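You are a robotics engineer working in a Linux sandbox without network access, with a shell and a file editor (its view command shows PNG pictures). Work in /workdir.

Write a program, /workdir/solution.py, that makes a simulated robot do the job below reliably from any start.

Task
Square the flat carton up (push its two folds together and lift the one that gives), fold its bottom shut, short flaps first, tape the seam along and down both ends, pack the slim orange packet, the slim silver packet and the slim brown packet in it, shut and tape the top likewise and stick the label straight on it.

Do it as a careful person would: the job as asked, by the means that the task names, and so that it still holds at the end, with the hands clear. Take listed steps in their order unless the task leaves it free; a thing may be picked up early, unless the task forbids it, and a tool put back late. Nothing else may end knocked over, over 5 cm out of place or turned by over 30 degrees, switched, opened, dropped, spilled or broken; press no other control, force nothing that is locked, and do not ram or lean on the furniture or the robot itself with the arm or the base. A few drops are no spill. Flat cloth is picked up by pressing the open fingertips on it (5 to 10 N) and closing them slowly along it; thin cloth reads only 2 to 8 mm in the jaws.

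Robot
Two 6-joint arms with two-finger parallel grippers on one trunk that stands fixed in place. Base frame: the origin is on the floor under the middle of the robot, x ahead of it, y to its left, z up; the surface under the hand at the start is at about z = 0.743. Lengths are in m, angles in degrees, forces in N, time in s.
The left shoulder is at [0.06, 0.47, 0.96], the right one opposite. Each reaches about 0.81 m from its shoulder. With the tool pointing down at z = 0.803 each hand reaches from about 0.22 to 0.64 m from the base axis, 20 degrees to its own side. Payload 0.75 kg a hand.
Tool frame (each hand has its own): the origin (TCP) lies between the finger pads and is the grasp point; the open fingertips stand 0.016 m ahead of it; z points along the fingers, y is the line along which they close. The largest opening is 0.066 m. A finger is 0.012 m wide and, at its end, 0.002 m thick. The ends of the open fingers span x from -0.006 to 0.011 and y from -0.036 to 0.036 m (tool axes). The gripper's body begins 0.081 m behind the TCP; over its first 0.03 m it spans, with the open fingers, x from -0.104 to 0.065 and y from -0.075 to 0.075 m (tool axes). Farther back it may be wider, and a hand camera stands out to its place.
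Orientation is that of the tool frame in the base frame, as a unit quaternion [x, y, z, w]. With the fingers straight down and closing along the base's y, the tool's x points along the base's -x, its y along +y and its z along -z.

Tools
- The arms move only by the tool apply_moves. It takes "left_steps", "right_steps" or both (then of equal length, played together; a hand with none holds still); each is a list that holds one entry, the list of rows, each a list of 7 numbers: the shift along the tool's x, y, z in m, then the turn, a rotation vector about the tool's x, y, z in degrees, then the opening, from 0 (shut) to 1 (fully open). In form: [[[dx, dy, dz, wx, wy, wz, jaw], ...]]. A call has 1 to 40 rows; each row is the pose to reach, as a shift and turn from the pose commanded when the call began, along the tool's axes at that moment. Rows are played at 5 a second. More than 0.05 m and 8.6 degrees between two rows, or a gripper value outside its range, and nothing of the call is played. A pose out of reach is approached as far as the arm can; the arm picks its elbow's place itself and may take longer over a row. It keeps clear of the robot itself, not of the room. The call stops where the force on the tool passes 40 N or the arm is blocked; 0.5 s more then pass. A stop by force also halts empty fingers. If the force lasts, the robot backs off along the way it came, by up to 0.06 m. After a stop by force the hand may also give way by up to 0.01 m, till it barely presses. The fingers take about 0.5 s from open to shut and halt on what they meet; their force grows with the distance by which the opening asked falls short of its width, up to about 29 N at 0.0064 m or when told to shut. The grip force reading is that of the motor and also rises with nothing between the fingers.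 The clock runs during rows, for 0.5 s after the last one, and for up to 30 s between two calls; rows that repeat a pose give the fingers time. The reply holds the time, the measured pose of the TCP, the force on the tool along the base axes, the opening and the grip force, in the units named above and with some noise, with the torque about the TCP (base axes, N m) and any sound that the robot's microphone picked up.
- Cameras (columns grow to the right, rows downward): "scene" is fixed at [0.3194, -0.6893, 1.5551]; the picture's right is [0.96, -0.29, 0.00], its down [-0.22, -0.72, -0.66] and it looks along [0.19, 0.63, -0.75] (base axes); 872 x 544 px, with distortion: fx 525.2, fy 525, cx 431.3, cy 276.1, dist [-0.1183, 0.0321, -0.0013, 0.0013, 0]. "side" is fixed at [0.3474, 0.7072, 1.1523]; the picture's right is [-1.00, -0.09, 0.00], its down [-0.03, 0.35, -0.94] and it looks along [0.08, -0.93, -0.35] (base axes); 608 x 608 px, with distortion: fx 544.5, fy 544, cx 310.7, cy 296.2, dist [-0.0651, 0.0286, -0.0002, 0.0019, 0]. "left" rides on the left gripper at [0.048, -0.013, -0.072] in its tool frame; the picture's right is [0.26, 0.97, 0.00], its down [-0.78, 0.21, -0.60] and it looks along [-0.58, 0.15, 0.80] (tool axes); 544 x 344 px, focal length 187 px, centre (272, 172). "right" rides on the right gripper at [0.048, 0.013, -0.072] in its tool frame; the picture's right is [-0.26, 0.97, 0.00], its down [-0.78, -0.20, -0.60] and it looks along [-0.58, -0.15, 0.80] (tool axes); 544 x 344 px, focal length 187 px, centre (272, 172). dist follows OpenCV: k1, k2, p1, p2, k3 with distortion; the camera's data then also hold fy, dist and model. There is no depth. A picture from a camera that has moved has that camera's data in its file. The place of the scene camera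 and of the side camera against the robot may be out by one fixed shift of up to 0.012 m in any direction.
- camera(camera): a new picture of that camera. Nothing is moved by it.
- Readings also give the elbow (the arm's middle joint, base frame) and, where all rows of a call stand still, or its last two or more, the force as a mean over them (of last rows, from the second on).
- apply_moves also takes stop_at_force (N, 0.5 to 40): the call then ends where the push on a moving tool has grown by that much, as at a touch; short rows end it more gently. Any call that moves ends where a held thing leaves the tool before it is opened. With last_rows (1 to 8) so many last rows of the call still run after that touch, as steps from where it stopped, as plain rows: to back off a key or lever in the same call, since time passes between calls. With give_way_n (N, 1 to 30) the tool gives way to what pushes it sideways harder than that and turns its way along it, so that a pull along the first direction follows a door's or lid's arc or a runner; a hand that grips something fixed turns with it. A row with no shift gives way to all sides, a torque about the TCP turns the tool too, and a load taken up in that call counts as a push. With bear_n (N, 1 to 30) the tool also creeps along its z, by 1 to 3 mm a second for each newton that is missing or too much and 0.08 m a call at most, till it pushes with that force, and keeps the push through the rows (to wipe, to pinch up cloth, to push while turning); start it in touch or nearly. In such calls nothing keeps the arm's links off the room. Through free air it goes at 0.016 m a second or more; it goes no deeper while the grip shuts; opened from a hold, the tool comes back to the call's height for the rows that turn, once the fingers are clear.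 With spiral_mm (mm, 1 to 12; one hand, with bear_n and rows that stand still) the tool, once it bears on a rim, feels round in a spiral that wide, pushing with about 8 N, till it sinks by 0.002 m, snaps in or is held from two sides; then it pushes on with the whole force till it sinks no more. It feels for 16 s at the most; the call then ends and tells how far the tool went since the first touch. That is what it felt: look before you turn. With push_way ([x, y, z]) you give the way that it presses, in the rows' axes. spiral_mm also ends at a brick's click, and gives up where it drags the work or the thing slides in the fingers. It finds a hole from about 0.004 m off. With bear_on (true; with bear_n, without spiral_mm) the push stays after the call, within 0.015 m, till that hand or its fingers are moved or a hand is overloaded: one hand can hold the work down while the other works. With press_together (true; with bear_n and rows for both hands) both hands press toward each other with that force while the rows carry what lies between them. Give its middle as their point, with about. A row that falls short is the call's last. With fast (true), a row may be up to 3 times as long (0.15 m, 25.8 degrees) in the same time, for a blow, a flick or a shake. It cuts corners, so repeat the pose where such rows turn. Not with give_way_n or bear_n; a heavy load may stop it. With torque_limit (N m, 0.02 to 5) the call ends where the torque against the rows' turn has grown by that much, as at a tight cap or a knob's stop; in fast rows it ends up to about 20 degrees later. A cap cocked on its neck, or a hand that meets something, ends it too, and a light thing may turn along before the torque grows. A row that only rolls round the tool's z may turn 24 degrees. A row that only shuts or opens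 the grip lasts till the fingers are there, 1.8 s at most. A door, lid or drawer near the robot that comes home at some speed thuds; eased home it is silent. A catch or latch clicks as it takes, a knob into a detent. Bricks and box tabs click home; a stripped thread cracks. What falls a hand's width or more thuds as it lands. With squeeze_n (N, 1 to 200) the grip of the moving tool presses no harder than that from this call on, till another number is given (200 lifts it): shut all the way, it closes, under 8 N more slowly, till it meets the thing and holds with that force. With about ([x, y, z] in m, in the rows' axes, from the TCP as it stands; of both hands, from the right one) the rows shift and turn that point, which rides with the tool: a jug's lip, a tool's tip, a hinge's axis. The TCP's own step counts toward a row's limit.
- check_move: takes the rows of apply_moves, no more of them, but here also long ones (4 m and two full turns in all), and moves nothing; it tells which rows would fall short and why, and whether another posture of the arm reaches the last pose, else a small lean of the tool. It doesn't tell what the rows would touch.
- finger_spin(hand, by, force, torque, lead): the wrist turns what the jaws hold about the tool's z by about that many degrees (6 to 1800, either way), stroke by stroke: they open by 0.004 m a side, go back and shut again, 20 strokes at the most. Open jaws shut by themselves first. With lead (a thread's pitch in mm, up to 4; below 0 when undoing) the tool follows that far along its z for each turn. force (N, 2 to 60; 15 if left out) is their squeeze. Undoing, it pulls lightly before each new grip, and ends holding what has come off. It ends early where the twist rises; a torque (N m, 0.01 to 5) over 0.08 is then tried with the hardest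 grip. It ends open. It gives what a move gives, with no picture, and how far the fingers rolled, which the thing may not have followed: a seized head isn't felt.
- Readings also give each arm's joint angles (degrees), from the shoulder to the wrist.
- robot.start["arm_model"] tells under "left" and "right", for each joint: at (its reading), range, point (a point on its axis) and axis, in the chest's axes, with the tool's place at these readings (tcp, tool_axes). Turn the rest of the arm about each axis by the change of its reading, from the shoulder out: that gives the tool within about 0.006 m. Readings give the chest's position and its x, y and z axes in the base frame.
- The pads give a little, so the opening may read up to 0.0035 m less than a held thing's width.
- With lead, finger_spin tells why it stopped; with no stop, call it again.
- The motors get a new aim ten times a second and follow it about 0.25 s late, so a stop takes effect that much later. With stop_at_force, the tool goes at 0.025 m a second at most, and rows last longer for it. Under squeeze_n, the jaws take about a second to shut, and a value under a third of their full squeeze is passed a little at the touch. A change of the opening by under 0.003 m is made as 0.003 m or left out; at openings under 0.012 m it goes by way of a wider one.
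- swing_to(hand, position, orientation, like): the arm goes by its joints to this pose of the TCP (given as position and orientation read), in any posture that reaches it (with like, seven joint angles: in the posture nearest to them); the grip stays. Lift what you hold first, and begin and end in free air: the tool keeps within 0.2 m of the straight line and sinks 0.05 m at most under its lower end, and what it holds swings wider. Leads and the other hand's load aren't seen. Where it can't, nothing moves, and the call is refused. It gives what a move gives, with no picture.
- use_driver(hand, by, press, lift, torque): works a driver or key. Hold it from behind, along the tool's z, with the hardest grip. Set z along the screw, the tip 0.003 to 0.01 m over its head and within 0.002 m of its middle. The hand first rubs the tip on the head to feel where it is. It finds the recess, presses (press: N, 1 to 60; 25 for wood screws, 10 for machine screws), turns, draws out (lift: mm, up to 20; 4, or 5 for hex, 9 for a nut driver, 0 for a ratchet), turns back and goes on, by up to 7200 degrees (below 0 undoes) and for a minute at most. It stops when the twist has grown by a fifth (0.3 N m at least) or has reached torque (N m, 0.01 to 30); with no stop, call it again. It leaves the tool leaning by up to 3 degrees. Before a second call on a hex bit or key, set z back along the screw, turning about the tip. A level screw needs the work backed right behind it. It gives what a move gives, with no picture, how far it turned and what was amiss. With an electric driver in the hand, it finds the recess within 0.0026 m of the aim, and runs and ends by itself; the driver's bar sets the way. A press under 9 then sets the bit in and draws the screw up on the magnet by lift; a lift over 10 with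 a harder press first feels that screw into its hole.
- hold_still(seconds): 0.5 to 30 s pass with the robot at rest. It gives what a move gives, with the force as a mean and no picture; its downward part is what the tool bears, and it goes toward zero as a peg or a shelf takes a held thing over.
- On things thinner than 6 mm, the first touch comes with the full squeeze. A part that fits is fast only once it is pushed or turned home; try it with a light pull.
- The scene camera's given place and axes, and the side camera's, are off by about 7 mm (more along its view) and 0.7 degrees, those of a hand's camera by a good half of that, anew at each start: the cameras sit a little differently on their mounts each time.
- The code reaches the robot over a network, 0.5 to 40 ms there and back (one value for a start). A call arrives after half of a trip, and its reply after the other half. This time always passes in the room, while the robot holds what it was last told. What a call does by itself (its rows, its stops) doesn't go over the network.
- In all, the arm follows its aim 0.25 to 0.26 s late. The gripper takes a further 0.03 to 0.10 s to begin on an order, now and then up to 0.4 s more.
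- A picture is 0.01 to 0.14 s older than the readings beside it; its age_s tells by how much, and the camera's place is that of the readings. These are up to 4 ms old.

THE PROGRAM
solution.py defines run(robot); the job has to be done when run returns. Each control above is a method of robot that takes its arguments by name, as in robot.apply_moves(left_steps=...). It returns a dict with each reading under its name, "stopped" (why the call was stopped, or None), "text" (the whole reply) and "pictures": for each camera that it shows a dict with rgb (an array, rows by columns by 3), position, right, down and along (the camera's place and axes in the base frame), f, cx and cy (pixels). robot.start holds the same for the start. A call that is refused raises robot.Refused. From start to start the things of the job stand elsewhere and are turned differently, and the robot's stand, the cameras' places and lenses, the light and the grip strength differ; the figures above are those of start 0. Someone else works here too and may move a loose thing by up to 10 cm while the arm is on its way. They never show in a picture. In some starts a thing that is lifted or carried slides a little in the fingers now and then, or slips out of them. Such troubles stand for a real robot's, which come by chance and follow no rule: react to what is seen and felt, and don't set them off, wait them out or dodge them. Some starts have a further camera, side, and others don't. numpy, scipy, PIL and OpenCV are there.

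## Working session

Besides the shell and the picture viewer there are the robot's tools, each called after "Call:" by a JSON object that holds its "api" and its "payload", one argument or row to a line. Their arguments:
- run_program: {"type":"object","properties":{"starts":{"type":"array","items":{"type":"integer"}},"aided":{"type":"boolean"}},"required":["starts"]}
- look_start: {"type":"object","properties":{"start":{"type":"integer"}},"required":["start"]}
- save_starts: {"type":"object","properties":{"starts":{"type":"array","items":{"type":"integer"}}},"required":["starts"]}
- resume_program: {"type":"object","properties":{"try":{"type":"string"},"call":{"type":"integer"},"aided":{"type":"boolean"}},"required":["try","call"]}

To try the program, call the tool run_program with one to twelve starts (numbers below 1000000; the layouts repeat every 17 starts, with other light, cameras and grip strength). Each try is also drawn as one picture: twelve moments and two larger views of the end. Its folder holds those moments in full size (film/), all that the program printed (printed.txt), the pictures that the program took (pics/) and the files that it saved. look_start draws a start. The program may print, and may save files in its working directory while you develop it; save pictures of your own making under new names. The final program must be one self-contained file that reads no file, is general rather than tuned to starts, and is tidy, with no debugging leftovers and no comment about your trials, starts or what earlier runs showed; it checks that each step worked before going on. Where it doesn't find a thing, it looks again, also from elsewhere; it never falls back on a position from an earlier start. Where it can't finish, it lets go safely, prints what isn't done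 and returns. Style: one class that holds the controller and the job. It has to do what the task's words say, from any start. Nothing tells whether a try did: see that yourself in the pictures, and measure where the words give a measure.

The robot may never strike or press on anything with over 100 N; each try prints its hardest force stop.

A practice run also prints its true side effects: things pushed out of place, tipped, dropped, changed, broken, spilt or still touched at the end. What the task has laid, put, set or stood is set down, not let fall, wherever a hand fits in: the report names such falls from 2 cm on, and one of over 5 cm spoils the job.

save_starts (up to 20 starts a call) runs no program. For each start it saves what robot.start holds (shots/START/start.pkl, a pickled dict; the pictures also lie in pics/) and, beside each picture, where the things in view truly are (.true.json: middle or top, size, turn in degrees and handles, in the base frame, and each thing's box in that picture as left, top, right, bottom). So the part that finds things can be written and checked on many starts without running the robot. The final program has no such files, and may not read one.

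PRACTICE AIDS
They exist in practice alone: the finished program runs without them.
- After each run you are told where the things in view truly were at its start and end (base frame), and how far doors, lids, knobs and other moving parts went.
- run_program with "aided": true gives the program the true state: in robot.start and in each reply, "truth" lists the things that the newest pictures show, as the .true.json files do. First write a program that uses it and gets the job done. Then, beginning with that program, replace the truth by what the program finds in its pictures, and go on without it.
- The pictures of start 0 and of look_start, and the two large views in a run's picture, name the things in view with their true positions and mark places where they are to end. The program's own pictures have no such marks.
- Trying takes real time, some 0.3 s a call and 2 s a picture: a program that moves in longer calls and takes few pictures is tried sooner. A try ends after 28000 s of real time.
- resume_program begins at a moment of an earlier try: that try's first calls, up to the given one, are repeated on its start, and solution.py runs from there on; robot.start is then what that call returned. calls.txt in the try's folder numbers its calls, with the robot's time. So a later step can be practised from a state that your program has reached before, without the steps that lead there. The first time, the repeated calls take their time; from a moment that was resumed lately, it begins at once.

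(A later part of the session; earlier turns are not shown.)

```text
truly, parts that move: flat carton left bottom flap turns from 90 (shut) to 0 (open) degrees: 0 at the start, 0 to 154.3 on the way, 89.7 at the end; flat carton front bottom flap turns from 90 (shut) to 0 (open) degrees: 0 at the start, 0 to 90.5 on the way, 90 at the end; flat carton left wall turns from 90 (shut) to 0 (open) degrees: 2 at the start, 2 to 135 on the way, 89.5 at the end; flat carton back bottom flap turns from 90 (shut) to 0 (open) degrees: 0 at the start, -1.3 to 90.4 on the way, 90 at the end; flat carton left top flap turns from 90 (shut) to 0 (open) degrees: 0 at the start, 0 to 142.6 on the way, 90 at the end; flat carton front top flap turns from 90 (shut) to 0 (open) degrees: 0 at the start, -0.3 to 90.3 on the way, 90.2 at the end; flat carton back wall turns from 90 (shut) to 0 (open) degrees: 178 at the start, 45 to 178 on the way, 90.5 at the end; flat carton right bottom flap turns from 90 (shut) to 0 (open) degrees: -0 at the start, -0.1 to 148 on the way, 89.7 at the end
The parcel is finished.

start 146: the program ran to its end; ended at 1131 s after 751 calls; force stops 0; side effects: none; picture: runs/117_start146/film.png
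truly, at the start (base frame, m): flat carton middle [0.413, 0.0, 0.745], turned -82.0 degrees; slim orange packet middle [0.299, 0.311, 0.755], turned 91.0 degrees; flat carton inside top [0.369, -0.006, 0.832], turned -82.0 degrees; slim silver packet middle [0.405, 0.243, 0.755], turned -92.0 degrees; slim brown packet middle [0.491, 0.248, 0.755], turned -85.0 degrees; label middle [0.588, 0.278, 0.818], turned -69.0 degrees; flat carton left bottom flap middle [0.319, 0.022, 0.752], turned to 0.0 degrees (shut 90.0, open 0.0); flat carton front bottom flap middle [0.32, -0.013, 0.745], turned to 0.0 degrees (shut 90.0, open 0.0); flat carton left wall middle [0.408, 0.035, 0.752], turned to 2.0 degrees (shut 90.0, open 0.0); flat carton back bottom flap middle [0.344, -0.181, 0.755], turned to 0.0 degrees (shut 90.0, open 0.0); flat carton left top flap middle [0.497, 0.047, 0.752], turned to 0.0 degrees (shut 90.0, open 0.0); flat carton front top flap middle [0.506, 0.013, 0.745], turned to 0.0 degrees (shut 90.0, open 0.0); flat carton back wall middle [0.437, -0.168, 0.755], turned to 178.0 degrees (shut 90.0, open 0.0); flat carton right bottom flap middle [0.352, -0.215, 0.748], turned to -0.0 degrees (shut 90.0, open 0.0); flat carton right wall middle [0.441, -0.203, 0.748], turned to 2.0 degrees (shut 90.0, open 0.0); flat carton back top flap middle [0.529, -0.155, 0.755], turned to 0.0 degrees (shut 90.0, open 0.0)
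truly, at the end (base frame, m): flat carton middle [0.457, -0.001, 0.796], turned -25.0 degrees; slim orange packet middle [0.45, -0.03, 0.762], turned 155.0 degrees; flat carton inside top [0.421, -0.079, 0.751], turned -25.0 degrees; slim silver packet middle [0.401, -0.133, 0.762], turned -26.0 degrees; slim brown packet middle [0.452, -0.094, 0.762], turned 155.0 degrees; label middle [0.381, -0.102, 0.848], turned -115.0 degrees; flat carton back wall middle [0.384, -0.158, 0.796], turned to 90.1 degrees (shut 90.0, open 0.0); flat carton back top flap middle [0.402, -0.119, 0.846], turned to 90.2 degrees (shut 90.0, open 0.0); flat carton left top flap middle [0.349, -0.046, 0.842], turned to 90.3 degrees (shut 90.0, open 0.0); flat carton front top flap middle [0.439, -0.04, 0.846], turned to 90.2 degrees (shut 90.0, open 0.0); red tape gun middle [0.495, -0.404, 0.772], turned 3.0 degrees; flat carton left wall middle [0.31, -0.028, 0.796], turned to 89.9 degrees (shut 90.0, open 0.0); flat carton right top flap middle [0.492, -0.113, 0.842], turned to 90.0 degrees (shut 90.0, open 0.0); flat carton back bottom flap middle [0.402, -0.119, 0.745], turned to 90.0 degrees (shut 90.0, open 0.0); flat carton right wall middle [0.531, -0.131, 0.796], turned to 89.9 degrees (shut 90.0, open 0.0); flat carton left bottom flap middle [0.349, -0.046, 0.749], turned to 89.7 degrees (shut 90.0, open 0.0)
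truly, parts that move: flat carton left bottom flap turns from 90 (shut) to 0 (open) degrees: 0 at the start, 0 to 156.9 on the way, 89.7 at the end; flat carton front bottom flap turns from 90 (shut) to 0 (open) degrees: 0 at the start, 0 to 90.6 on the way, 90 at the end; flat carton left wall turns from 90 (shut) to 0 (open) degrees: 2 at the start, 2 to 135 on the way, 89.9 at the end; flat carton back bottom flap turns from 90 (shut) to 0 (open) degrees: 0 at the start, -1.6 to 90.6 on the way, 90 at the end; flat carton left top flap turns from 90 (shut) to 0 (open) degrees: 0 at the start, 0 to 148.9 on the way, 90.3 at the end; flat carton front top flap turns from 90 (shut) to 0 (open) degrees: 0 at the start, 0 to 90.3 on the way, 90.2 at the end; flat carton back wall turns from 90 (shut) to 0 (open) degrees: 178 at the start, 45 to 178 on the way, 90.1 at the end; flat carton right bottom flap turns from 90 (shut) to 0 (open) degrees: -0 at the start, -0 to 148.2 on the way, 89.7 at the end
The parcel is finished.

start 147: the program ran to its end; ended at 1206 s after 787 calls; force stops 0; side effects: none; picture: runs/117_start147/film.png
truly, at the start (base frame, m): flat carton middle [0.399, -0.061, 0.751], turned -88.0 degrees; slim orange packet middle [0.342, 0.23, 0.761], turned 66.0 degrees; flat carton inside top [0.354, -0.063, 0.838], turned -88.0 degrees; slim silver packet middle [0.445, 0.169, 0.761], turned -99.0 degrees; slim brown packet middle [0.531, 0.174, 0.761], turned -94.0 degrees; label middle [0.645, 0.224, 0.825], turned -106.0 degrees; flat carton left bottom flap middle [0.308, -0.03, 0.758], turned to 0.0 degrees (shut 90.0, open 0.0); flat carton front bottom flap middle [0.305, -0.065, 0.751], turned to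 0.0 degrees (shut 90.0, open 0.0); flat carton left wall middle [0.398, -0.026, 0.758], turned to 2.0 degrees (shut 90.0, open 0.0); flat carton back bottom flap middle [0.312, -0.235, 0.761], turned to 0.0 degrees (shut 90.0, open 0.0); flat carton back wall middle [0.406, -0.231, 0.761], turned to 178.0 degrees (shut 90.0, open 0.0); flat carton left top flap middle [0.487, -0.023, 0.758], turned to 0.0 degrees (shut 90.0, open 0.0); flat carton front top flap middle [0.493, -0.058, 0.751], turned to 0.0 degrees (shut 90.0, open 0.0); flat carton right bottom flap middle [0.317, -0.27, 0.754], turned to -0.0 degrees (shut 90.0, open 0.0); flat carton right wall middle [0.407, -0.266, 0.754], turned to 2.0 degrees (shut 90.0, open 0.0); label feeder middle [0.67, 0.217, 0.787], turned -106.0 degrees
truly, at the end (base frame, m): flat carton middle [0.441, -0.014, 0.802], turned -27.0 degrees; slim orange packet middle [0.435, -0.044, 0.768], turned -26.0 degrees; flat carton inside top [0.403, -0.091, 0.757], turned -27.0 degrees; slim silver packet middle [0.381, -0.144, 0.768], turned -27.0 degrees; slim brown packet middle [0.407, -0.096, 0.768], turned -27.0 degrees; label middle [0.361, -0.117, 0.854], turned -117.0 degrees; flat carton back top flap middle [0.383, -0.131, 0.852], turned to 90.2 degrees (shut 90.0, open 0.0); flat carton back wall middle [0.364, -0.169, 0.802], turned to 90.3 degrees (shut 90.0, open 0.0); flat carton left top flap middle [0.332, -0.056, 0.848], turned to 90.1 degrees (shut 90.0, open 0.0); flat carton front top flap middle [0.422, -0.052, 0.852], turned to 90.2 degrees (shut 90.0, open 0.0); red tape gun middle [0.486, -0.446, 0.778], turned 22.0 degrees; flat carton right top flap middle [0.473, -0.127, 0.849], turned to 90.0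 degrees (shut 90.0, open 0.0); flat carton left wall middle [0.294, -0.037, 0.802], turned to 89.7 degrees (shut 90.0, open 0.0); flat carton right wall middle [0.512, -0.146, 0.802], turned to 89.7 degrees (shut 90.0, open 0.0); flat carton back bottom flap middle [0.383, -0.131, 0.751], turned to 90.0 degrees (shut 90.0, open 0.0); flat carton left bottom flap middle [0.332, -0.056, 0.755], turned to 89.7 degrees (shut 90.0, open 0.0)
truly, parts that move: flat carton left bottom flap turns from 90 (shut) to 0 (open) degrees: 0 at the start, 0 to 149.9 on the way, 89.7 at the end; flat carton front bottom flap turns from 90 (shut) to 0 (open) degrees: 0 at the start, 0 to 90.3 on the way, 90 at the end; flat carton left wall turns from 90 (shut) to 0 (open) degrees: 2 at the start, 2 to 135 on the way, 89.7 at the end; flat carton back bottom flap turns from 90 (shut) to 0 (open) degrees: 0 at the start, -0.7 to 90.3 on the way, 90 at the end; flat carton back wall turns from 90 (shut) to 0 (open) degrees: 178 at the start, 45 to 178 on the way, 90.3 at the end; flat carton left top flap turns from 90 (shut) to 0 (open) degrees: 0 at the start, 0 to 148.6 on the way, 90.1 at the end; flat carton front top flap turns from 90 (shut) to 0 (open) degrees: 0 at the start, 0 to 90.3 on the way, 90.2 at the end; flat carton right bottom flap turns from 90 (shut) to 0 (open) degrees: -0 at the start, -0 to 148.5 on the way, 89.9 at the end
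Couldn't open the carton: the carton stays flat
The parcel is finished.

start 148: the program ran to its end; ended at 1241 s after 814 calls; force stops 0; side effects: none; picture: runs/117_start148/film.png
truly, at the start (base frame, m): flat carton middle [0.34, 0.001, 0.742], turned -61.0 degrees; slim orange packet middle [0.266, 0.249, 0.751], turned -81.0 degrees; flat carton inside top [0.301, -0.021, 0.828], turned -61.0 degrees; slim silver packet middle [0.345, 0.26, 0.751], turned -82.0 degrees; slim brown packet middle [0.44, 0.254, 0.751], turned -92.0 degrees; label middle [0.539, 0.266, 0.815], turned -93.0 degrees; flat carton left bottom flap middle [0.244, -0.012, 0.748], turned to 0.0 degrees (shut 90.0, open 0.0); flat carton left wall middle [0.323, 0.032, 0.748], turned to 2.0 degrees (shut 90.0, open 0.0); flat carton front bottom flap middle [0.258, -0.045, 0.742], turned to 0.0 degrees (shut 90.0, open 0.0); label feeder middle [0.565, 0.265, 0.777], turned -93.0 degrees; flat carton left top flap middle [0.401, 0.076, 0.748], turned to 0.0 degrees (shut 90.0, open 0.0); flat carton front top flap middle [0.422, 0.047, 0.742], turned to 0.0 degrees (shut 90.0, open 0.0); flat carton back bottom flap middle [0.341, -0.193, 0.751], turned to 0.0 degrees (shut 90.0, open 0.0); flat carton back wall middle [0.423, -0.147, 0.751], turned to 178.0 degrees (shut 90.0, open 0.0); flat carton right bottom flap middle [0.361, -0.222, 0.745], turned to -0.0 degrees (shut 90.0, open 0.0); flat carton right wall middle [0.44, -0.178, 0.745], turned to 2.0 degrees (shut 90.0, open 0.0)
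truly, at the end (base frame, m): flat carton middle [0.44, -0.007, 0.792], turned -25.0 degrees; slim orange packet middle [0.444, -0.041, 0.758], turned 155.0 degrees; flat carton inside top [0.403, -0.086, 0.748], turned -25.0 degrees; slim silver packet middle [0.391, -0.144, 0.758], turned -25.0 degrees; slim brown packet middle [0.44, -0.101, 0.758], turned 154.0 degrees; label middle [0.367, -0.11, 0.845], turned -115.0 degrees; flat carton back top flap middle [0.389, -0.127, 0.843], turned to 90.2 degrees (shut 90.0, open 0.0); flat carton back wall middle [0.37, -0.166, 0.792], turned to 91.7 degrees (shut 90.0, open 0.0); flat carton front top flap middle [0.422, -0.046, 0.843], turned to 90.2 degrees (shut 90.0, open 0.0); flat carton left top flap middle [0.335, -0.052, 0.838], turned to 91.2 degrees (shut 90.0, open 0.0); flat carton right top flap middle [0.476, -0.122, 0.839], turned to 90.0 degrees (shut 90.0, open 0.0); flat carton left wall middle [0.295, -0.035, 0.792], turned to 88.3 degrees (shut 90.0, open 0.0); label feeder middle [0.565, 0.265, 0.777], turned -93.0 degrees; flat carton right wall middle [0.515, -0.139, 0.792], turned to 88.3 degrees (shut 90.0, open 0.0); flat carton back bottom flap middle [0.389, -0.127, 0.742], turned to 90.0 degrees (shut 90.0, open 0.0); red tape gun middle [0.569, -0.42, 0.769], turned 12.0 degrees
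truly, parts that move: flat carton left bottom flap turns from 90 (shut) to 0 (open) degrees: 0 at the start, 0 to 152 on the way, 89.7 at the end; flat carton left wall turns from 90 (shut) to 0 (open) degrees: 2 at the start, 2 to 135 on the way, 88.3 at the end; flat carton front bottom flap turns from 90 (shut) to 0 (open) degrees: 0 at the start, 0 to 90.3 on the way, 90 at the end; flat carton left top flap turns from 90 (shut) to 0 (open) degrees: 0 at the start, 0 to 150.4 on the way, 91.2 at the end; flat carton front top flap turns from 90 (shut) to 0 (open) degrees: 0 at the start, -0.1 to 90.3 on the way, 90.2 at the end; flat carton back bottom flap turns from 90 (shut) to 0 (open) degrees: 0 at the start, -1.3 to 90.3 on the way, 90 at the end; flat carton back wall turns from 90 (shut) to 0 (open) degrees: 178 at the start, 45 to 178 on the way, 91.7 at the end; flat carton right bottom flap turns from 90 (shut) to 0 (open) degrees: -0 at the start, -0 to 147.5 on the way, 89.7 at the end
Couldn't shut and tape the bottom: stopped in row 8 (right hand): the held thing left the tool; the commanded pose is now the measured one
The parcel is finished.

start 149: the program ran to its end; ended at 1380 s after 902 calls; force stops 0; side effects: none; picture: runs/117_start149/film.png
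truly, at the start (base frame, m): flat carton middle [0.467, -0.079, 0.746], turned -74.0 degrees; slim orange packet middle [0.31, 0.198, 0.755], turned -93.0 degrees; flat carton inside top [0.424, -0.091, 0.832], turned -74.0 degrees; slim silver packet middle [0.403, 0.145, 0.755], turned -92.0 degrees; slim brown packet middle [0.494, 0.213, 0.755], turned -88.0 degrees; label middle [0.63, 0.18, 0.819], turned -56.0 degrees; flat carton left bottom flap middle [0.371, -0.069, 0.752], turned to 0.0 degrees (shut 90.0, open 0.0); flat carton front bottom flap middle [0.377, -0.104, 0.746], turned to 0.0 degrees (shut 90.0, open 0.0); flat carton left wall middle [0.458, -0.045, 0.752], turned to 2.0 degrees (shut 90.0, open 0.0); flat carton left top flap middle [0.544, -0.021, 0.752], turned to 0.0 degrees (shut 90.0, open 0.0); flat carton front top flap middle [0.557, -0.054, 0.746], turned to 0.0 degrees (shut 90.0, open 0.0); flat carton back bottom flap middle [0.422, -0.268, 0.755], turned to 0.0 degrees (shut 90.0, open 0.0); flat carton back wall middle [0.512, -0.243, 0.755], turned to 178.0 degrees (shut 90.0, open 0.0); flat carton right bottom flap middle [0.435, -0.301, 0.749], turned to -0.0 degrees (shut 90.0, open 0.0); flat carton right wall middle [0.522, -0.277, 0.749], turned to 2.0 degrees (shut 90.0, open 0.0); flat carton back top flap middle [0.603, -0.218, 0.755], turned to 0.0 degrees (shut 90.0, open 0.0)
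truly, at the end (base frame, m): flat carton middle [0.455, -0.01, 0.796], turned -24.0 degrees; slim orange packet middle [0.447, -0.038, 0.762], turned -24.0 degrees; slim silver packet middle [0.398, -0.143, 0.762], turned -24.0 degrees; label middle [0.385, -0.114, 0.849], turned -114.0 degrees; flat carton back wall middle [0.383, -0.168, 0.796], turned to 90.2 degrees (shut 90.0, open 0.0); flat carton back top flap middle [0.401, -0.129, 0.847], turned to 90.2 degrees (shut 90.0, open 0.0); flat carton left top flap middle [0.348, -0.057, 0.843], turned to 90.5 degrees (shut 90.0, open 0.0); flat carton front top flap middle [0.437, -0.05, 0.847], turned to 90.2 degrees (shut 90.0, open 0.0); flat carton left wall middle [0.308, -0.039, 0.796], turned to 89.8 degrees (shut 90.0, open 0.0); flat carton right top flap middle [0.491, -0.122, 0.843], turned to 90.0 degrees (shut 90.0, open 0.0); red tape gun middle [0.53, -0.471, 0.773], turned 17.0 degrees; flat carton back bottom flap middle [0.401, -0.129, 0.746], turned to 90.0 degrees (shut 90.0, open 0.0); flat carton left bottom flap middle [0.348, -0.057, 0.749], turned to 89.7 degrees (shut 90.0, open 0.0); flat carton right wall middle [0.53, -0.14, 0.796], turned to 89.8 degrees (shut 90.0, open 0.0); flat carton front bottom flap middle [0.437, -0.05, 0.746], turned to 90.0 degrees (shut 90.0, open 0.0); flat carton right bottom flap middle [0.491, -0.122, 0.749], turned to 89.7 degrees (shut 90.0, open 0.0)
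truly, parts that move: flat carton left bottom flap turns from 90 (shut) to 0 (open) degrees: 0 at the start, 0 to 153.8 on the way, 89.7 at the end; flat carton front bottom flap turns from 90 (shut) to 0 (open) degrees: 0 at the start, 0 to 90.5 on the way, 90 at the end; flat carton left wall turns from 90 (shut) to 0 (open) degrees: 2 at the start, 2 to 135 on the way, 89.8 at the end; flat carton left top flap turns from 90 (shut) to 0 (open) degrees: 0 at the start, 0 to 149.2 on the way, 90.5 at the end; flat carton front top flap turns from 90 (shut) to 0 (open) degrees: 0 at the start, -0.2 to 90.3 on the way, 90.2 at the end; flat carton back bottom flap turns from 90 (shut) to 0 (open) degrees: 0 at the start, -0.7 to 90.4 on the way, 90 at the end; flat carton back wall turns from 90 (shut) to 0 (open) degrees: 178 at the start, 45 to 178 on the way, 90.2 at the end; flat carton right bottom flap turns from 90 (shut) to 0 (open) degrees: -0 at the start, -0 to 148.8 on the way, 89.7 at the end
Couldn't shut and tape the bottom: the tape has a gap
Couldn't pack the silver packet: stopped in row 6 (left hand): the held thing left the tool; the commanded pose is now the measured one
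The parcel is finished.

start 150: the program ran to its end; ended at 235 s after 177 calls; force stops 0; side effects: none; picture: runs/117_start150/film.png
truly, at the start (base frame, m): flat carton middle [0.472, 0.228, 0.738], turned -53.0 degrees; slim orange packet middle [0.23, 0.318, 0.747], turned -48.0 degrees; flat carton inside top [0.437, 0.201, 0.824], turned -53.0 degrees; slim silver packet middle [0.311, 0.372, 0.747], turned 126.0 degrees; slim brown packet middle [0.369, 0.422, 0.747], turned -49.0 degrees; label middle [0.439, 0.469, 0.811], turned -48.0 degrees; flat carton front bottom flap middle [0.397, 0.171, 0.738], turned to 0.0 degrees (shut 90.0, open 0.0); flat carton left bottom flap middle [0.379, 0.202, 0.744], turned to 0.0 degrees (shut 90.0, open 0.0); label feeder middle [0.458, 0.487, 0.773], turned -48.0 degrees; flat carton back bottom flap middle [0.5, 0.036, 0.747], turned to 0.0 degrees (shut 90.0, open 0.0); flat carton right bottom flap middle [0.524, 0.01, 0.741], turned to -0.0 degrees (shut 90.0, open 0.0); flat carton left wall middle [0.451, 0.256, 0.744], turned to 2.0 degrees (shut 90.0, open 0.0); flat carton back wall middle [0.575, 0.093, 0.747], turned to 178.0 degrees (shut 90.0, open 0.0); flat carton left top flap middle [0.523, 0.31, 0.744], turned to 0.0 degrees (shut 90.0, open 0.0); flat carton right wall middle [0.596, 0.064, 0.741], turned to 2.0 degrees (shut 90.0, open 0.0); flat carton front top flap middle [0.547, 0.285, 0.738], turned to 0.0 degrees (shut 90.0, open 0.0)
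truly, at the end (base frame, m): slim orange packet middle [0.23, 0.318, 0.747], turned -48.0 degrees; flat carton inside top [0.437, 0.201, 0.824], turned -53.0 degrees; slim silver packet middle [0.311, 0.372, 0.747], turned 126.0 degrees; slim brown packet middle [0.369, 0.422, 0.747], turned -49.0 degrees; label middle [0.439, 0.469, 0.811], turned -48.0 degrees; flat carton left bottom flap middle [0.379, 0.202, 0.744], turned to 0.0 degrees (shut 90.0, open 0.0); flat carton left wall middle [0.451, 0.256, 0.744], turned to 2.0 degrees (shut 90.0, open 0.0); flat carton front bottom flap middle [0.397, 0.171, 0.738], turned to 0.0 degrees (shut 90.0, open 0.0); flat carton left top flap middle [0.523, 0.31, 0.744], turned to 0.0 degrees (shut 90.0, open 0.0); flat carton front top flap middle [0.547, 0.285, 0.738], turned to 0.0 degrees (shut 90.0, open 0.0); label feeder middle [0.458, 0.487, 0.773], turned -48.0 degrees; flat carton back bottom flap middle [0.5, 0.036, 0.747], turned to 0.0 degrees (shut 90.0, open 0.0); flat carton back wall middle [0.575, 0.093, 0.747], turned to 178.0 degrees (shut 90.0, open 0.0); flat carton right bottom flap middle [0.524, 0.01, 0.741], turned to -0.0 degrees (shut 90.0, open 0.0); flat carton back top flap middle [0.649, 0.149, 0.747], turned to 0.0 degrees (shut 90.0, open 0.0); flat carton right wall middle [0.596, 0.064, 0.741], turned to 2.0 degrees (shut 90.0, open 0.0)
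truly, parts that move: flat carton front bottom flap turns from 90 (shut) to 0 (open) degrees: 0 at the start, 0 to 0 on the way, 0 at the end; flat carton left bottom flap turns from 90 (shut) to 0 (open) degrees: 0 at the start, 0 to 0 on the way, 0 at the end; flat carton back bottom flap turns from 90 (shut) to 0 (open) degrees: 0 at the start, 0 to 0 on the way, 0 at the end; flat carton right bottom flap turns from 90 (shut) to 0 (open) degrees: -0 at the start, -0 to -0 on the way, -0 at the end; flat carton left wall turns from 90 (shut) to 0 (open) degrees: 2 at the start, 2 to 2 on the way, 2 at the end; flat carton back wall turns from 90 (shut) to 0 (open) degrees: 178 at the start, 178 to 178 on the way, 178 at the end; flat carton left top flap turns from 90 (shut) to 0 (open) degrees: 0 at the start, 0 to 0 on the way, 0 at the end; flat carton right wall turns from 90 (shut) to 0 (open) degrees: 2 at the start, 2 to 2 on the way, 2 at the end
Couldn't open the carton: no part of the table is known to be within reach of both arms
Couldn't open the carton: no part of the table is known to be within reach of both arms
Couldn't open the carton: no part of the table is known to be within reach of both arms
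Couldn't open the carton: no part of the table is known to be within reach of both arms
Couldn't open the carton: no part of the table is known to be within reach of both arms
Couldn't open the carton: no part of the table is known to be within reach of both arms
Couldn't open the carton: no part of the table is known to be within reach of both arms
Couldn't open the carton: no part of the table is known to be within reach of both arms
Not done: open the carton; square it up; stand it up; shut and tape the bottom; put the tape gun back; turn the box over; pack the orange packet; push it aside; pack the silver packet; push it aside; pack the brown packet; shut and tape the top; put the tape gun back; stick the label on

start 151: the program ran to its end; ended at 1210 s after 785 calls; force stops 0; side effects: none; picture: runs/117_start151/film.png
truly, at the start (base frame, m): flat carton middle [0.436, -0.034, 0.735], turned -89.0 degrees; slim orange packet middle [0.339, 0.336, 0.745], turned 85.0 degrees; flat carton inside top [0.392, -0.034, 0.822], turned -89.0 degrees; slim silver packet middle [0.407, 0.246, 0.745], turned -99.0 degrees; slim brown packet middle [0.504, 0.266, 0.745], turned -106.0 degrees; label middle [0.631, 0.202, 0.809], turned -108.0 degrees; flat carton left bottom flap middle [0.346, 0.0, 0.742], turned to 0.0 degrees (shut 90.0, open 0.0); flat carton front bottom flap middle [0.343, -0.035, 0.735], turned to 0.0 degrees (shut 90.0, open 0.0); flat carton left wall middle [0.436, 0.001, 0.742], turned to 2.0 degrees (shut 90.0, open 0.0); flat carton back bottom flap middle [0.345, -0.205, 0.745], turned to 0.0 degrees (shut 90.0, open 0.0); flat carton left top flap middle [0.526, 0.002, 0.742], turned to 0.0 degrees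 (shut 90.0, open 0.0); flat carton right bottom flap middle [0.349, -0.24, 0.738], turned to -0.0 degrees (shut 90.0, open 0.0); flat carton back wall middle [0.438, -0.204, 0.745], turned to 178.0 degrees (shut 90.0, open 0.0); flat carton front top flap middle [0.53, -0.033, 0.735], turned to 0.0 degrees (shut 90.0, open 0.0); label feeder middle [0.656, 0.194, 0.771], turned -108.0 degrees; flat carton right wall middle [0.439, -0.239, 0.738], turned to 2.0 degrees (shut 90.0, open 0.0)
truly, at the end (base frame, m): flat carton middle [0.464, -0.006, 0.786], turned -26.0 degrees; slim orange packet middle [0.451, -0.032, 0.752], turned -26.0 degrees; flat carton inside top [0.426, -0.084, 0.741], turned -26.0 degrees; slim silver packet middle [0.403, -0.136, 0.752], turned 153.0 degrees; slim brown packet middle [0.432, -0.088, 0.752], turned -28.0 degrees; label middle [0.388, -0.111, 0.839], turned -116.0 degrees; red tape gun middle [0.454, -0.438, 0.763], turned 24.0 degrees; flat carton back wall middle [0.388, -0.162, 0.786], turned to 90.0 degrees (shut 90.0, open 0.0); flat carton back top flap middle [0.407, -0.123, 0.837], turned to 90.2 degrees (shut 90.0, open 0.0); flat carton left top flap middle [0.355, -0.05, 0.833], turned to 90.4 degrees (shut 90.0, open 0.0); flat carton front top flap middle [0.445, -0.045, 0.837], turned to 90.2 degrees (shut 90.0, open 0.0); flat carton left wall middle [0.316, -0.031, 0.786], turned to 90.0 degrees (shut 90.0, open 0.0); flat carton right top flap middle [0.497, -0.118, 0.833], turned to 90.0 degrees (shut 90.0, open 0.0); flat carton left bottom flap middle [0.355, -0.05, 0.739], turned to 89.7 degrees (shut 90.0, open 0.0); flat carton back bottom flap middle [0.407, -0.123, 0.735], turned to 90.0 degrees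 (shut 90.0, open 0.0); flat carton right wall middle [0.536, -0.138, 0.786], turned to 90.0 degrees (shut 90.0, open 0.0)
truly, parts that move: flat carton left bottom flap turns from 90 (shut) to 0 (open) degrees: 0 at the start, 0 to 156.4 on the way, 89.7 at the end; flat carton front bottom flap turns from 90 (shut) to 0 (open) degrees: 0 at the start, 0 to 90.6 on the way, 90 at the end; flat carton left wall turns from 90 (shut) to 0 (open) degrees: 2 at the start, 2 to 135 on the way, 90 at the end; flat carton back bottom flap turns from 90 (shut) to 0 (open) degrees: 0 at the start, -0.3 to 90.6 on the way, 90 at the end; flat carton left top flap turns from 90 (shut) to 0 (open) degrees: 0 at the start, 0 to 149.1 on the way, 90.4 at the end; flat carton right bottom flap turns from 90 (shut) to 0 (open) degrees: -0 at the start, -0 to 147 on the way, 89.7 at the end; flat carton back wall turns from 90 (shut) to 0 (open) degrees: 178 at the start, 45 to 178 on the way, 90 at the end; flat carton front top flap turns from 90 (shut) to 0 (open) degrees: 0 at the start, -0.6 to 90.3 on the way, 90.2 at the end
Couldn't pack the orange packet: the fingers missed the orange packet
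The parcel is finished.

start 152: the program ran to its end; ended at 1225 s after 780 calls; force stops 0; side effects: none; picture: runs/117_start152/film.png
truly, at the start (base frame, m): flat carton middle [0.492, -0.123, 0.74], turned -95.0 degrees; slim orange packet middle [0.395, 0.132, 0.75], turned -93.0 degrees; flat carton inside top [0.448, -0.119, 0.827], turned -95.0 degrees; slim silver packet middle [0.48, 0.124, 0.75], turned -95.0 degrees; slim brown packet middle [0.563, 0.218, 0.75], turned 84.0 degrees; label middle [0.655, 0.123, 0.814], turned -95.0 degrees; flat carton left bottom flap middle [0.406, -0.08, 0.747], turned to 0.0 degrees (shut 90.0, open 0.0); flat carton front bottom flap middle [0.399, -0.115, 0.74], turned to 0.0 degrees (shut 90.0, open 0.0); flat carton left wall middle [0.496, -0.088, 0.747], turned to 2.0 degrees (shut 90.0, open 0.0); flat carton back bottom flap middle [0.384, -0.284, 0.75], turned to 0.0 degrees (shut 90.0, open 0.0); flat carton right bottom flap middle [0.385, -0.319, 0.743], turned to -0.0 degrees (shut 90.0, open 0.0); flat carton back wall middle [0.477, -0.292, 0.75], turned to 178.0 degrees (shut 90.0, open 0.0); flat carton left top flap middle [0.585, -0.096, 0.747], turned to 0.0 degrees (shut 90.0, open 0.0); flat carton front top flap middle [0.586, -0.131, 0.74], turned to 0.0 degrees (shut 90.0, open 0.0); flat carton right wall middle [0.474, -0.327, 0.743], turned to 2.0 degrees (shut 90.0, open 0.0); flat carton back top flap middle [0.571, -0.301, 0.75], turned to 0.0 degrees (shut 90.0, open 0.0)
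truly, at the end (base frame, m): flat carton middle [0.462, -0.003, 0.791], turned -24.0 degrees; slim orange packet middle [0.469, -0.037, 0.757], turned -24.0 degrees; flat carton inside top [0.427, -0.082, 0.746], turned -24.0 degrees; slim silver packet middle [0.407, -0.137, 0.757], turned -24.0 degrees; slim brown packet middle [0.426, -0.081, 0.757], turned 157.0 degrees; label middle [0.391, -0.106, 0.844], turned -114.0 degrees; flat carton back wall middle [0.392, -0.162, 0.791], turned to 90.2 degrees (shut 90.0, open 0.0); flat carton back top flap middle [0.409, -0.122, 0.841], turned to 90.2 degrees (shut 90.0, open 0.0); flat carton left top flap middle [0.355, -0.05, 0.837], turned to 90.6 degrees (shut 90.0, open 0.0); flat carton front top flap middle [0.445, -0.042, 0.841], turned to 90.2 degrees (shut 90.0, open 0.0); flat carton left wall middle [0.316, -0.033, 0.791], turned to 89.8 degrees (shut 90.0, open 0.0); flat carton right top flap middle [0.499, -0.114, 0.838], turned to 90.0 degrees (shut 90.0, open 0.0); flat carton back bottom flap middle [0.409, -0.122, 0.74], turned to 90.0 degrees (shut 90.0, open 0.0); flat carton right wall middle [0.538, -0.132, 0.791], turned to 89.8 degrees (shut 90.0, open 0.0); flat carton left bottom flap middle [0.355, -0.05, 0.744], turned to 89.7 degrees (shut 90.0, open 0.0); red tape gun middle [0.466, -0.564, 0.767], turned 0.0 degrees
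truly, parts that move: flat carton left bottom flap turns from 90 (shut) to 0 (open) degrees: 0 at the start, 0 to 157.6 on the way, 89.7 at the end; flat carton front bottom flap turns from 90 (shut) to 0 (open) degrees: 0 at the start, 0 to 90.5 on the way, 90 at the end; flat carton left wall turns from 90 (shut) to 0 (open) degrees: 2 at the start, 2 to 135 on the way, 89.8 at the end; flat carton back bottom flap turns from 90 (shut) to 0 (open) degrees: 0 at the start, -1.3 to 90.4 on the way, 90 at the end; flat carton right bottom flap turns from 90 (shut) to 0 (open) degrees: -0 at the start, -0 to 146.4 on the way, 89.7 at the end; flat carton back wall turns from 90 (shut) to 0 (open) degrees: 178 at the start, 45 to 178 on the way, 90.2 at the end; flat carton left top flap turns from 90 (shut) to 0 (open) degrees: 0 at the start, 0 to 149.5 on the way, 90.6 at the end; flat carton front top flap turns from 90 (shut) to 0 (open) degrees: 0 at the start, 0 to 90.3 on the way, 90.2 at the end
Couldn't open the carton: the carton stays flat
The parcel is finished.

start 153: the program ran to its end; ended at 1153 s after 764 calls; force stops 0; side effects: none; picture: runs/117_start153/film.png
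truly, at the start (base frame, m): flat carton middle [0.492, -0.134, 0.736], turned -95.0 degrees; slim orange packet middle [0.389, 0.081, 0.746], turned -105.0 degrees; flat carton inside top [0.447, -0.13, 0.823], turned -95.0 degrees; slim silver packet middle [0.479, 0.113, 0.746], turned -95.0 degrees; slim brown packet middle [0.564, 0.106, 0.746], turned -97.0 degrees; label middle [0.655, 0.112, 0.81], turned -95.0 degrees; flat carton back bottom flap middle [0.383, -0.295, 0.746], turned to 0.0 degrees (shut 90.0, open 0.0); flat carton back wall middle [0.476, -0.303, 0.746], turned to 178.0 degrees (shut 90.0, open 0.0); flat carton front bottom flap middle [0.398, -0.125, 0.736], turned to 0.0 degrees (shut 90.0, open 0.0); flat carton right bottom flap middle [0.383, -0.33, 0.739], turned to -0.0 degrees (shut 90.0, open 0.0); flat carton left bottom flap middle [0.405, -0.091, 0.743], turned to 0.0 degrees (shut 90.0, open 0.0); flat carton right wall middle [0.473, -0.338, 0.739], turned to 2.0 degrees (shut 90.0, open 0.0); flat carton left wall middle [0.495, -0.099, 0.743], turned to 2.0 degrees (shut 90.0, open 0.0); flat carton back top flap middle [0.57, -0.312, 0.746], turned to 0.0 degrees (shut 90.0, open 0.0); flat carton front top flap middle [0.585, -0.142, 0.736], turned to 0.0 degrees (shut 90.0, open 0.0); flat carton right top flap middle [0.563, -0.346, 0.739], turned to -0.0 degrees (shut 90.0, open 0.0)
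truly, at the end (base frame, m): flat carton middle [0.455, -0.018, 0.787], turned -27.0 degrees; slim orange packet middle [0.469, -0.057, 0.753], turned -27.0 degrees; flat carton inside top [0.416, -0.096, 0.742], turned -27.0 degrees; slim silver packet middle [0.385, -0.145, 0.753], turned -27.0 degrees; slim brown packet middle [0.403, -0.086, 0.753], turned -27.0 degrees; label middle [0.377, -0.117, 0.839], turned -116.0 degrees; flat carton back wall middle [0.376, -0.173, 0.787], turned to 89.6 degrees (shut 90.0, open 0.0); flat carton back top flap middle [0.395, -0.134, 0.837], turned to 90.2 degrees (shut 90.0, open 0.0); flat carton left top flap middle [0.345, -0.06, 0.834], turned to 89.9 degrees (shut 90.0, open 0.0); flat carton front top flap middle [0.435, -0.057, 0.837], turned to 90.2 degrees (shut 90.0, open 0.0); flat carton left wall middle [0.306, -0.041, 0.787], turned to 90.4 degrees (shut 90.0, open 0.0); flat carton right top flap middle [0.486, -0.13, 0.834], turned to 89.9 degrees (shut 90.0, open 0.0); red tape gun middle [0.466, -0.558, 0.763], turned 6.0 degrees; flat carton right wall middle [0.524, -0.15, 0.787], turned to 90.4 degrees (shut 90.0, open 0.0); flat carton back bottom flap middle [0.395, -0.134, 0.736], turned to 90.0 degrees (shut 90.0, open 0.0); flat carton left bottom flap middle [0.345, -0.06, 0.74], turned to 89.7 degrees (shut 90.0, open 0.0)
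truly, parts that move: flat carton back bottom flap turns from 90 (shut) to 0 (open) degrees: 0 at the start, -0.2 to 90.5 on the way, 90 at the end; flat carton back wall turns from 90 (shut) to 0 (open) degrees: 178 at the start, 45 to 178 on the way, 89.6 at the end; flat carton front bottom flap turns from 90 (shut) to 0 (open) degrees: 0 at the start, 0 to 90.4 on the way, 90 at the end; flat carton right bottom flap turns from 90 (shut) to 0 (open) degrees: -0 at the start, -0 to 148.2 on the way, 89.7 at the end; flat carton left bottom flap turns from 90 (shut) to 0 (open) degrees: 0 at the start, 0 to 154.8 on the way, 89.7 at the end; flat carton right wall turns from 90 (shut) to 0 (open) degrees: 2 at the start, 2 to 135 on the way, 90.4 at the end; flat carton left wall turns from 90 (shut) to 0 (open) degrees: 2 at the start, 2 to 135 on the way, 90.4 at the end; flat carton back top flap turns from 90 (shut) to 0 (open) degrees: 0 at the start, -0.7 to 90.3 on the way, 90.2 at the end
The parcel is finished.

start 154: the program ran to its end; ended at 1207 s after 780 calls; force stops 0; side effects: none; picture: runs/117_start154/film.png
truly, at the start (base frame, m): flat carton middle [0.483, -0.062, 0.734], turned -71.0 degrees; slim orange packet middle [0.343, 0.146, 0.744], turned -77.0 degrees; flat carton inside top [0.441, -0.076, 0.821], turned -71.0 degrees; slim silver packet middle [0.423, 0.22, 0.744], turned -80.0 degrees; slim brown packet middle [0.505, 0.226, 0.744], turned -79.0 degrees; label middle [0.613, 0.261, 0.807], turned -101.0 degrees; flat carton left bottom flap middle [0.386, -0.058, 0.741], turned to 0.0 degrees (shut 90.0, open 0.0); flat carton front bottom flap middle [0.394, -0.092, 0.734], turned to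 0.0 degrees (shut 90.0, open 0.0); flat carton left wall middle [0.471, -0.028, 0.741], turned to 2.0 degrees (shut 90.0, open 0.0); flat carton back bottom flap middle [0.449, -0.253, 0.744], turned to 0.0 degrees (shut 90.0, open 0.0); flat carton right bottom flap middle [0.464, -0.285, 0.737], turned to -0.0 degrees (shut 90.0, open 0.0); flat carton back wall middle [0.538, -0.222, 0.744], turned to 178.0 degrees (shut 90.0, open 0.0); flat carton left top flap middle [0.557, 0.001, 0.741], turned to 0.0 degrees (shut 90.0, open 0.0); flat carton front top flap middle [0.572, -0.031, 0.734], turned to 0.0 degrees (shut 90.0, open 0.0); label feeder middle [0.639, 0.257, 0.77], turned -101.0 degrees; flat carton right wall middle [0.549, -0.256, 0.737], turned to 2.0 degrees (shut 90.0, open 0.0)
truly, at the end (base frame, m): flat carton middle [0.463, -0.005, 0.784], turned -27.0 degrees; slim orange packet middle [0.467, -0.038, 0.751], turned -27.0 degrees; slim brown packet middle [0.433, -0.086, 0.751], turned -28.0 degrees; label middle [0.39, -0.103, 0.837], turned -117.0 degrees; flat carton back wall middle [0.387, -0.161, 0.784], turned to 90.6 degrees (shut 90.0, open 0.0); flat carton back top flap middle [0.406, -0.122, 0.835], turned to 90.2 degrees (shut 90.0, open 0.0); flat carton left top flap middle [0.355, -0.047, 0.831], turned to 90.5 degrees (shut 90.0, open 0.0); flat carton front top flap middle [0.444, -0.043, 0.835], turned to 90.2 degrees (shut 90.0, open 0.0); flat carton left wall middle [0.316, -0.028, 0.784], turned to 89.4 degrees (shut 90.0, open 0.0); flat carton right top flap middle [0.495, -0.118, 0.831], turned to 90.0 degrees (shut 90.0, open 0.0); flat carton back bottom flap middle [0.406, -0.122, 0.734], turned to 90.0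 degrees (shut 90.0, open 0.0); flat carton left bottom flap middle [0.355, -0.047, 0.738], turned to 89.7 degrees (shut 90.0, open 0.0); flat carton right wall middle [0.534, -0.137, 0.784], turned to 89.4 degrees (shut 90.0, open 0.0); flat carton front bottom flap middle [0.444, -0.043, 0.734], turned to 90.0 degrees (shut 90.0, open 0.0); flat carton right bottom flap middle [0.495, -0.118, 0.738], turned to 89.7 degrees (shut 90.0, open 0.0); label feeder middle [0.639, 0.257, 0.77], turned -101.0 degrees
truly, parts that move: flat carton left bottom flap turns from 90 (shut) to 0 (open) degrees: 0 at the start, 0 to 154.5 on the way, 89.7 at the end; flat carton front bottom flap turns from 90 (shut) to 0 (open) degrees: 0 at the start, 0 to 90.5 on the way, 90 at the end; flat carton left wall turns from 90 (shut) to 0 (open) degrees: 2 at the start, 2 to 135 on the way, 89.4 at the end; flat carton back bottom flap turns from 90 (shut) to 0 (open) degrees: 0 at the start, -1.7 to 90.4 on the way, 90 at the end; flat carton right bottom flap turns from 90 (shut) to 0 (open) degrees: -0 at the start, -0.1 to 146.6 on the way, 89.7 at the end; flat carton back wall turns from 90 (shut) to 0 (open) degrees: 178 at the start, 45 to 178 on the way, 90.6 at the end; flat carton left top flap turns from 90 (shut) to 0 (open) degrees: 0 at the start, 0 to 149.1 on the way, 90.5 at the end; flat carton front top flap turns from 90 (shut) to 0 (open) degrees: 0 at the start, 0 to 90.3 on the way, 90.2 at the end
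Couldn't pack the brown packet: the fingers missed the brown packet
The parcel is finished.
```

```bash
cd /workdir; md5sum solution.py dev/sol_116.py; ls runs | tail -20; ls runs/117_start145; ls runs/117_start145/film; ls runs/117_start145/pics | wc -l; cat dev/montage.py; cat runs/117_start145/printed.txt
```

```text
6376da1b7903afcb4d43146bbac4eb41  solution.py
6376da1b7903afcb4d43146bbac4eb41  dev/sol_116.py
116_start135
116_start136
116_start137
116_start138
116_start139
116_start140
116_start141
116_start142
117_start143
117_start144
117_start145
117_start146
117_start147
117_start148
117_start149
117_start150
117_start151
117_start152
117_start153
117_start154
calls.txt
film
film.png
pics
printed.txt
solution.py
00_0s.png
01_171s.png
02_407s.png
03_549s.png
04_693s.png
05_795s.png
06_910s.png
07_989s.png
08_1060s.png
09_1100s.png
10_1117s.png
11_1174s.png
512
import sys,cv2,numpy as np
def montage(files,out,cols=3,scale=1.0,labels=None):
    ims=[cv2.imread(f) if isinstance(f,str) else f for f in files]
    h=max(i.shape[0] for i in ims);w=max(i.shape[1] for i in ims)
    rows=(len(ims)+cols-1)//cols
    M=np.zeros((rows*h,cols*w,3),np.uint8)
    for k,i in enumerate(ims):
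        M[k//cols*h:k//cols*h+i.shape[0],k%cols*w:k%cols*w+i.shape[1]]=i
    M=cv2.resize(M,None,fx=scale,fy=scale,interpolation=cv2.INTER_AREA if scale<1 else cv2.INTER_CUBIC)
    for k,f in enumerate(files):
        t=labels[k] if labels else ('/'.join(f.split('/')[-3:]) if isinstance(f,str) else str(k))
        cv2.putText(M,t,(int(k%cols*w*scale)+4,int(k//cols*h*scale)+14),0,0.45,(0,255,255),1)
    cv2.imwrite(out,M)
if __name__=='__main__':
    montage(sys.argv[4:],sys.argv[1],int(sys.argv[2]),float(sys.argv[3]))
The parcel is finished.
```

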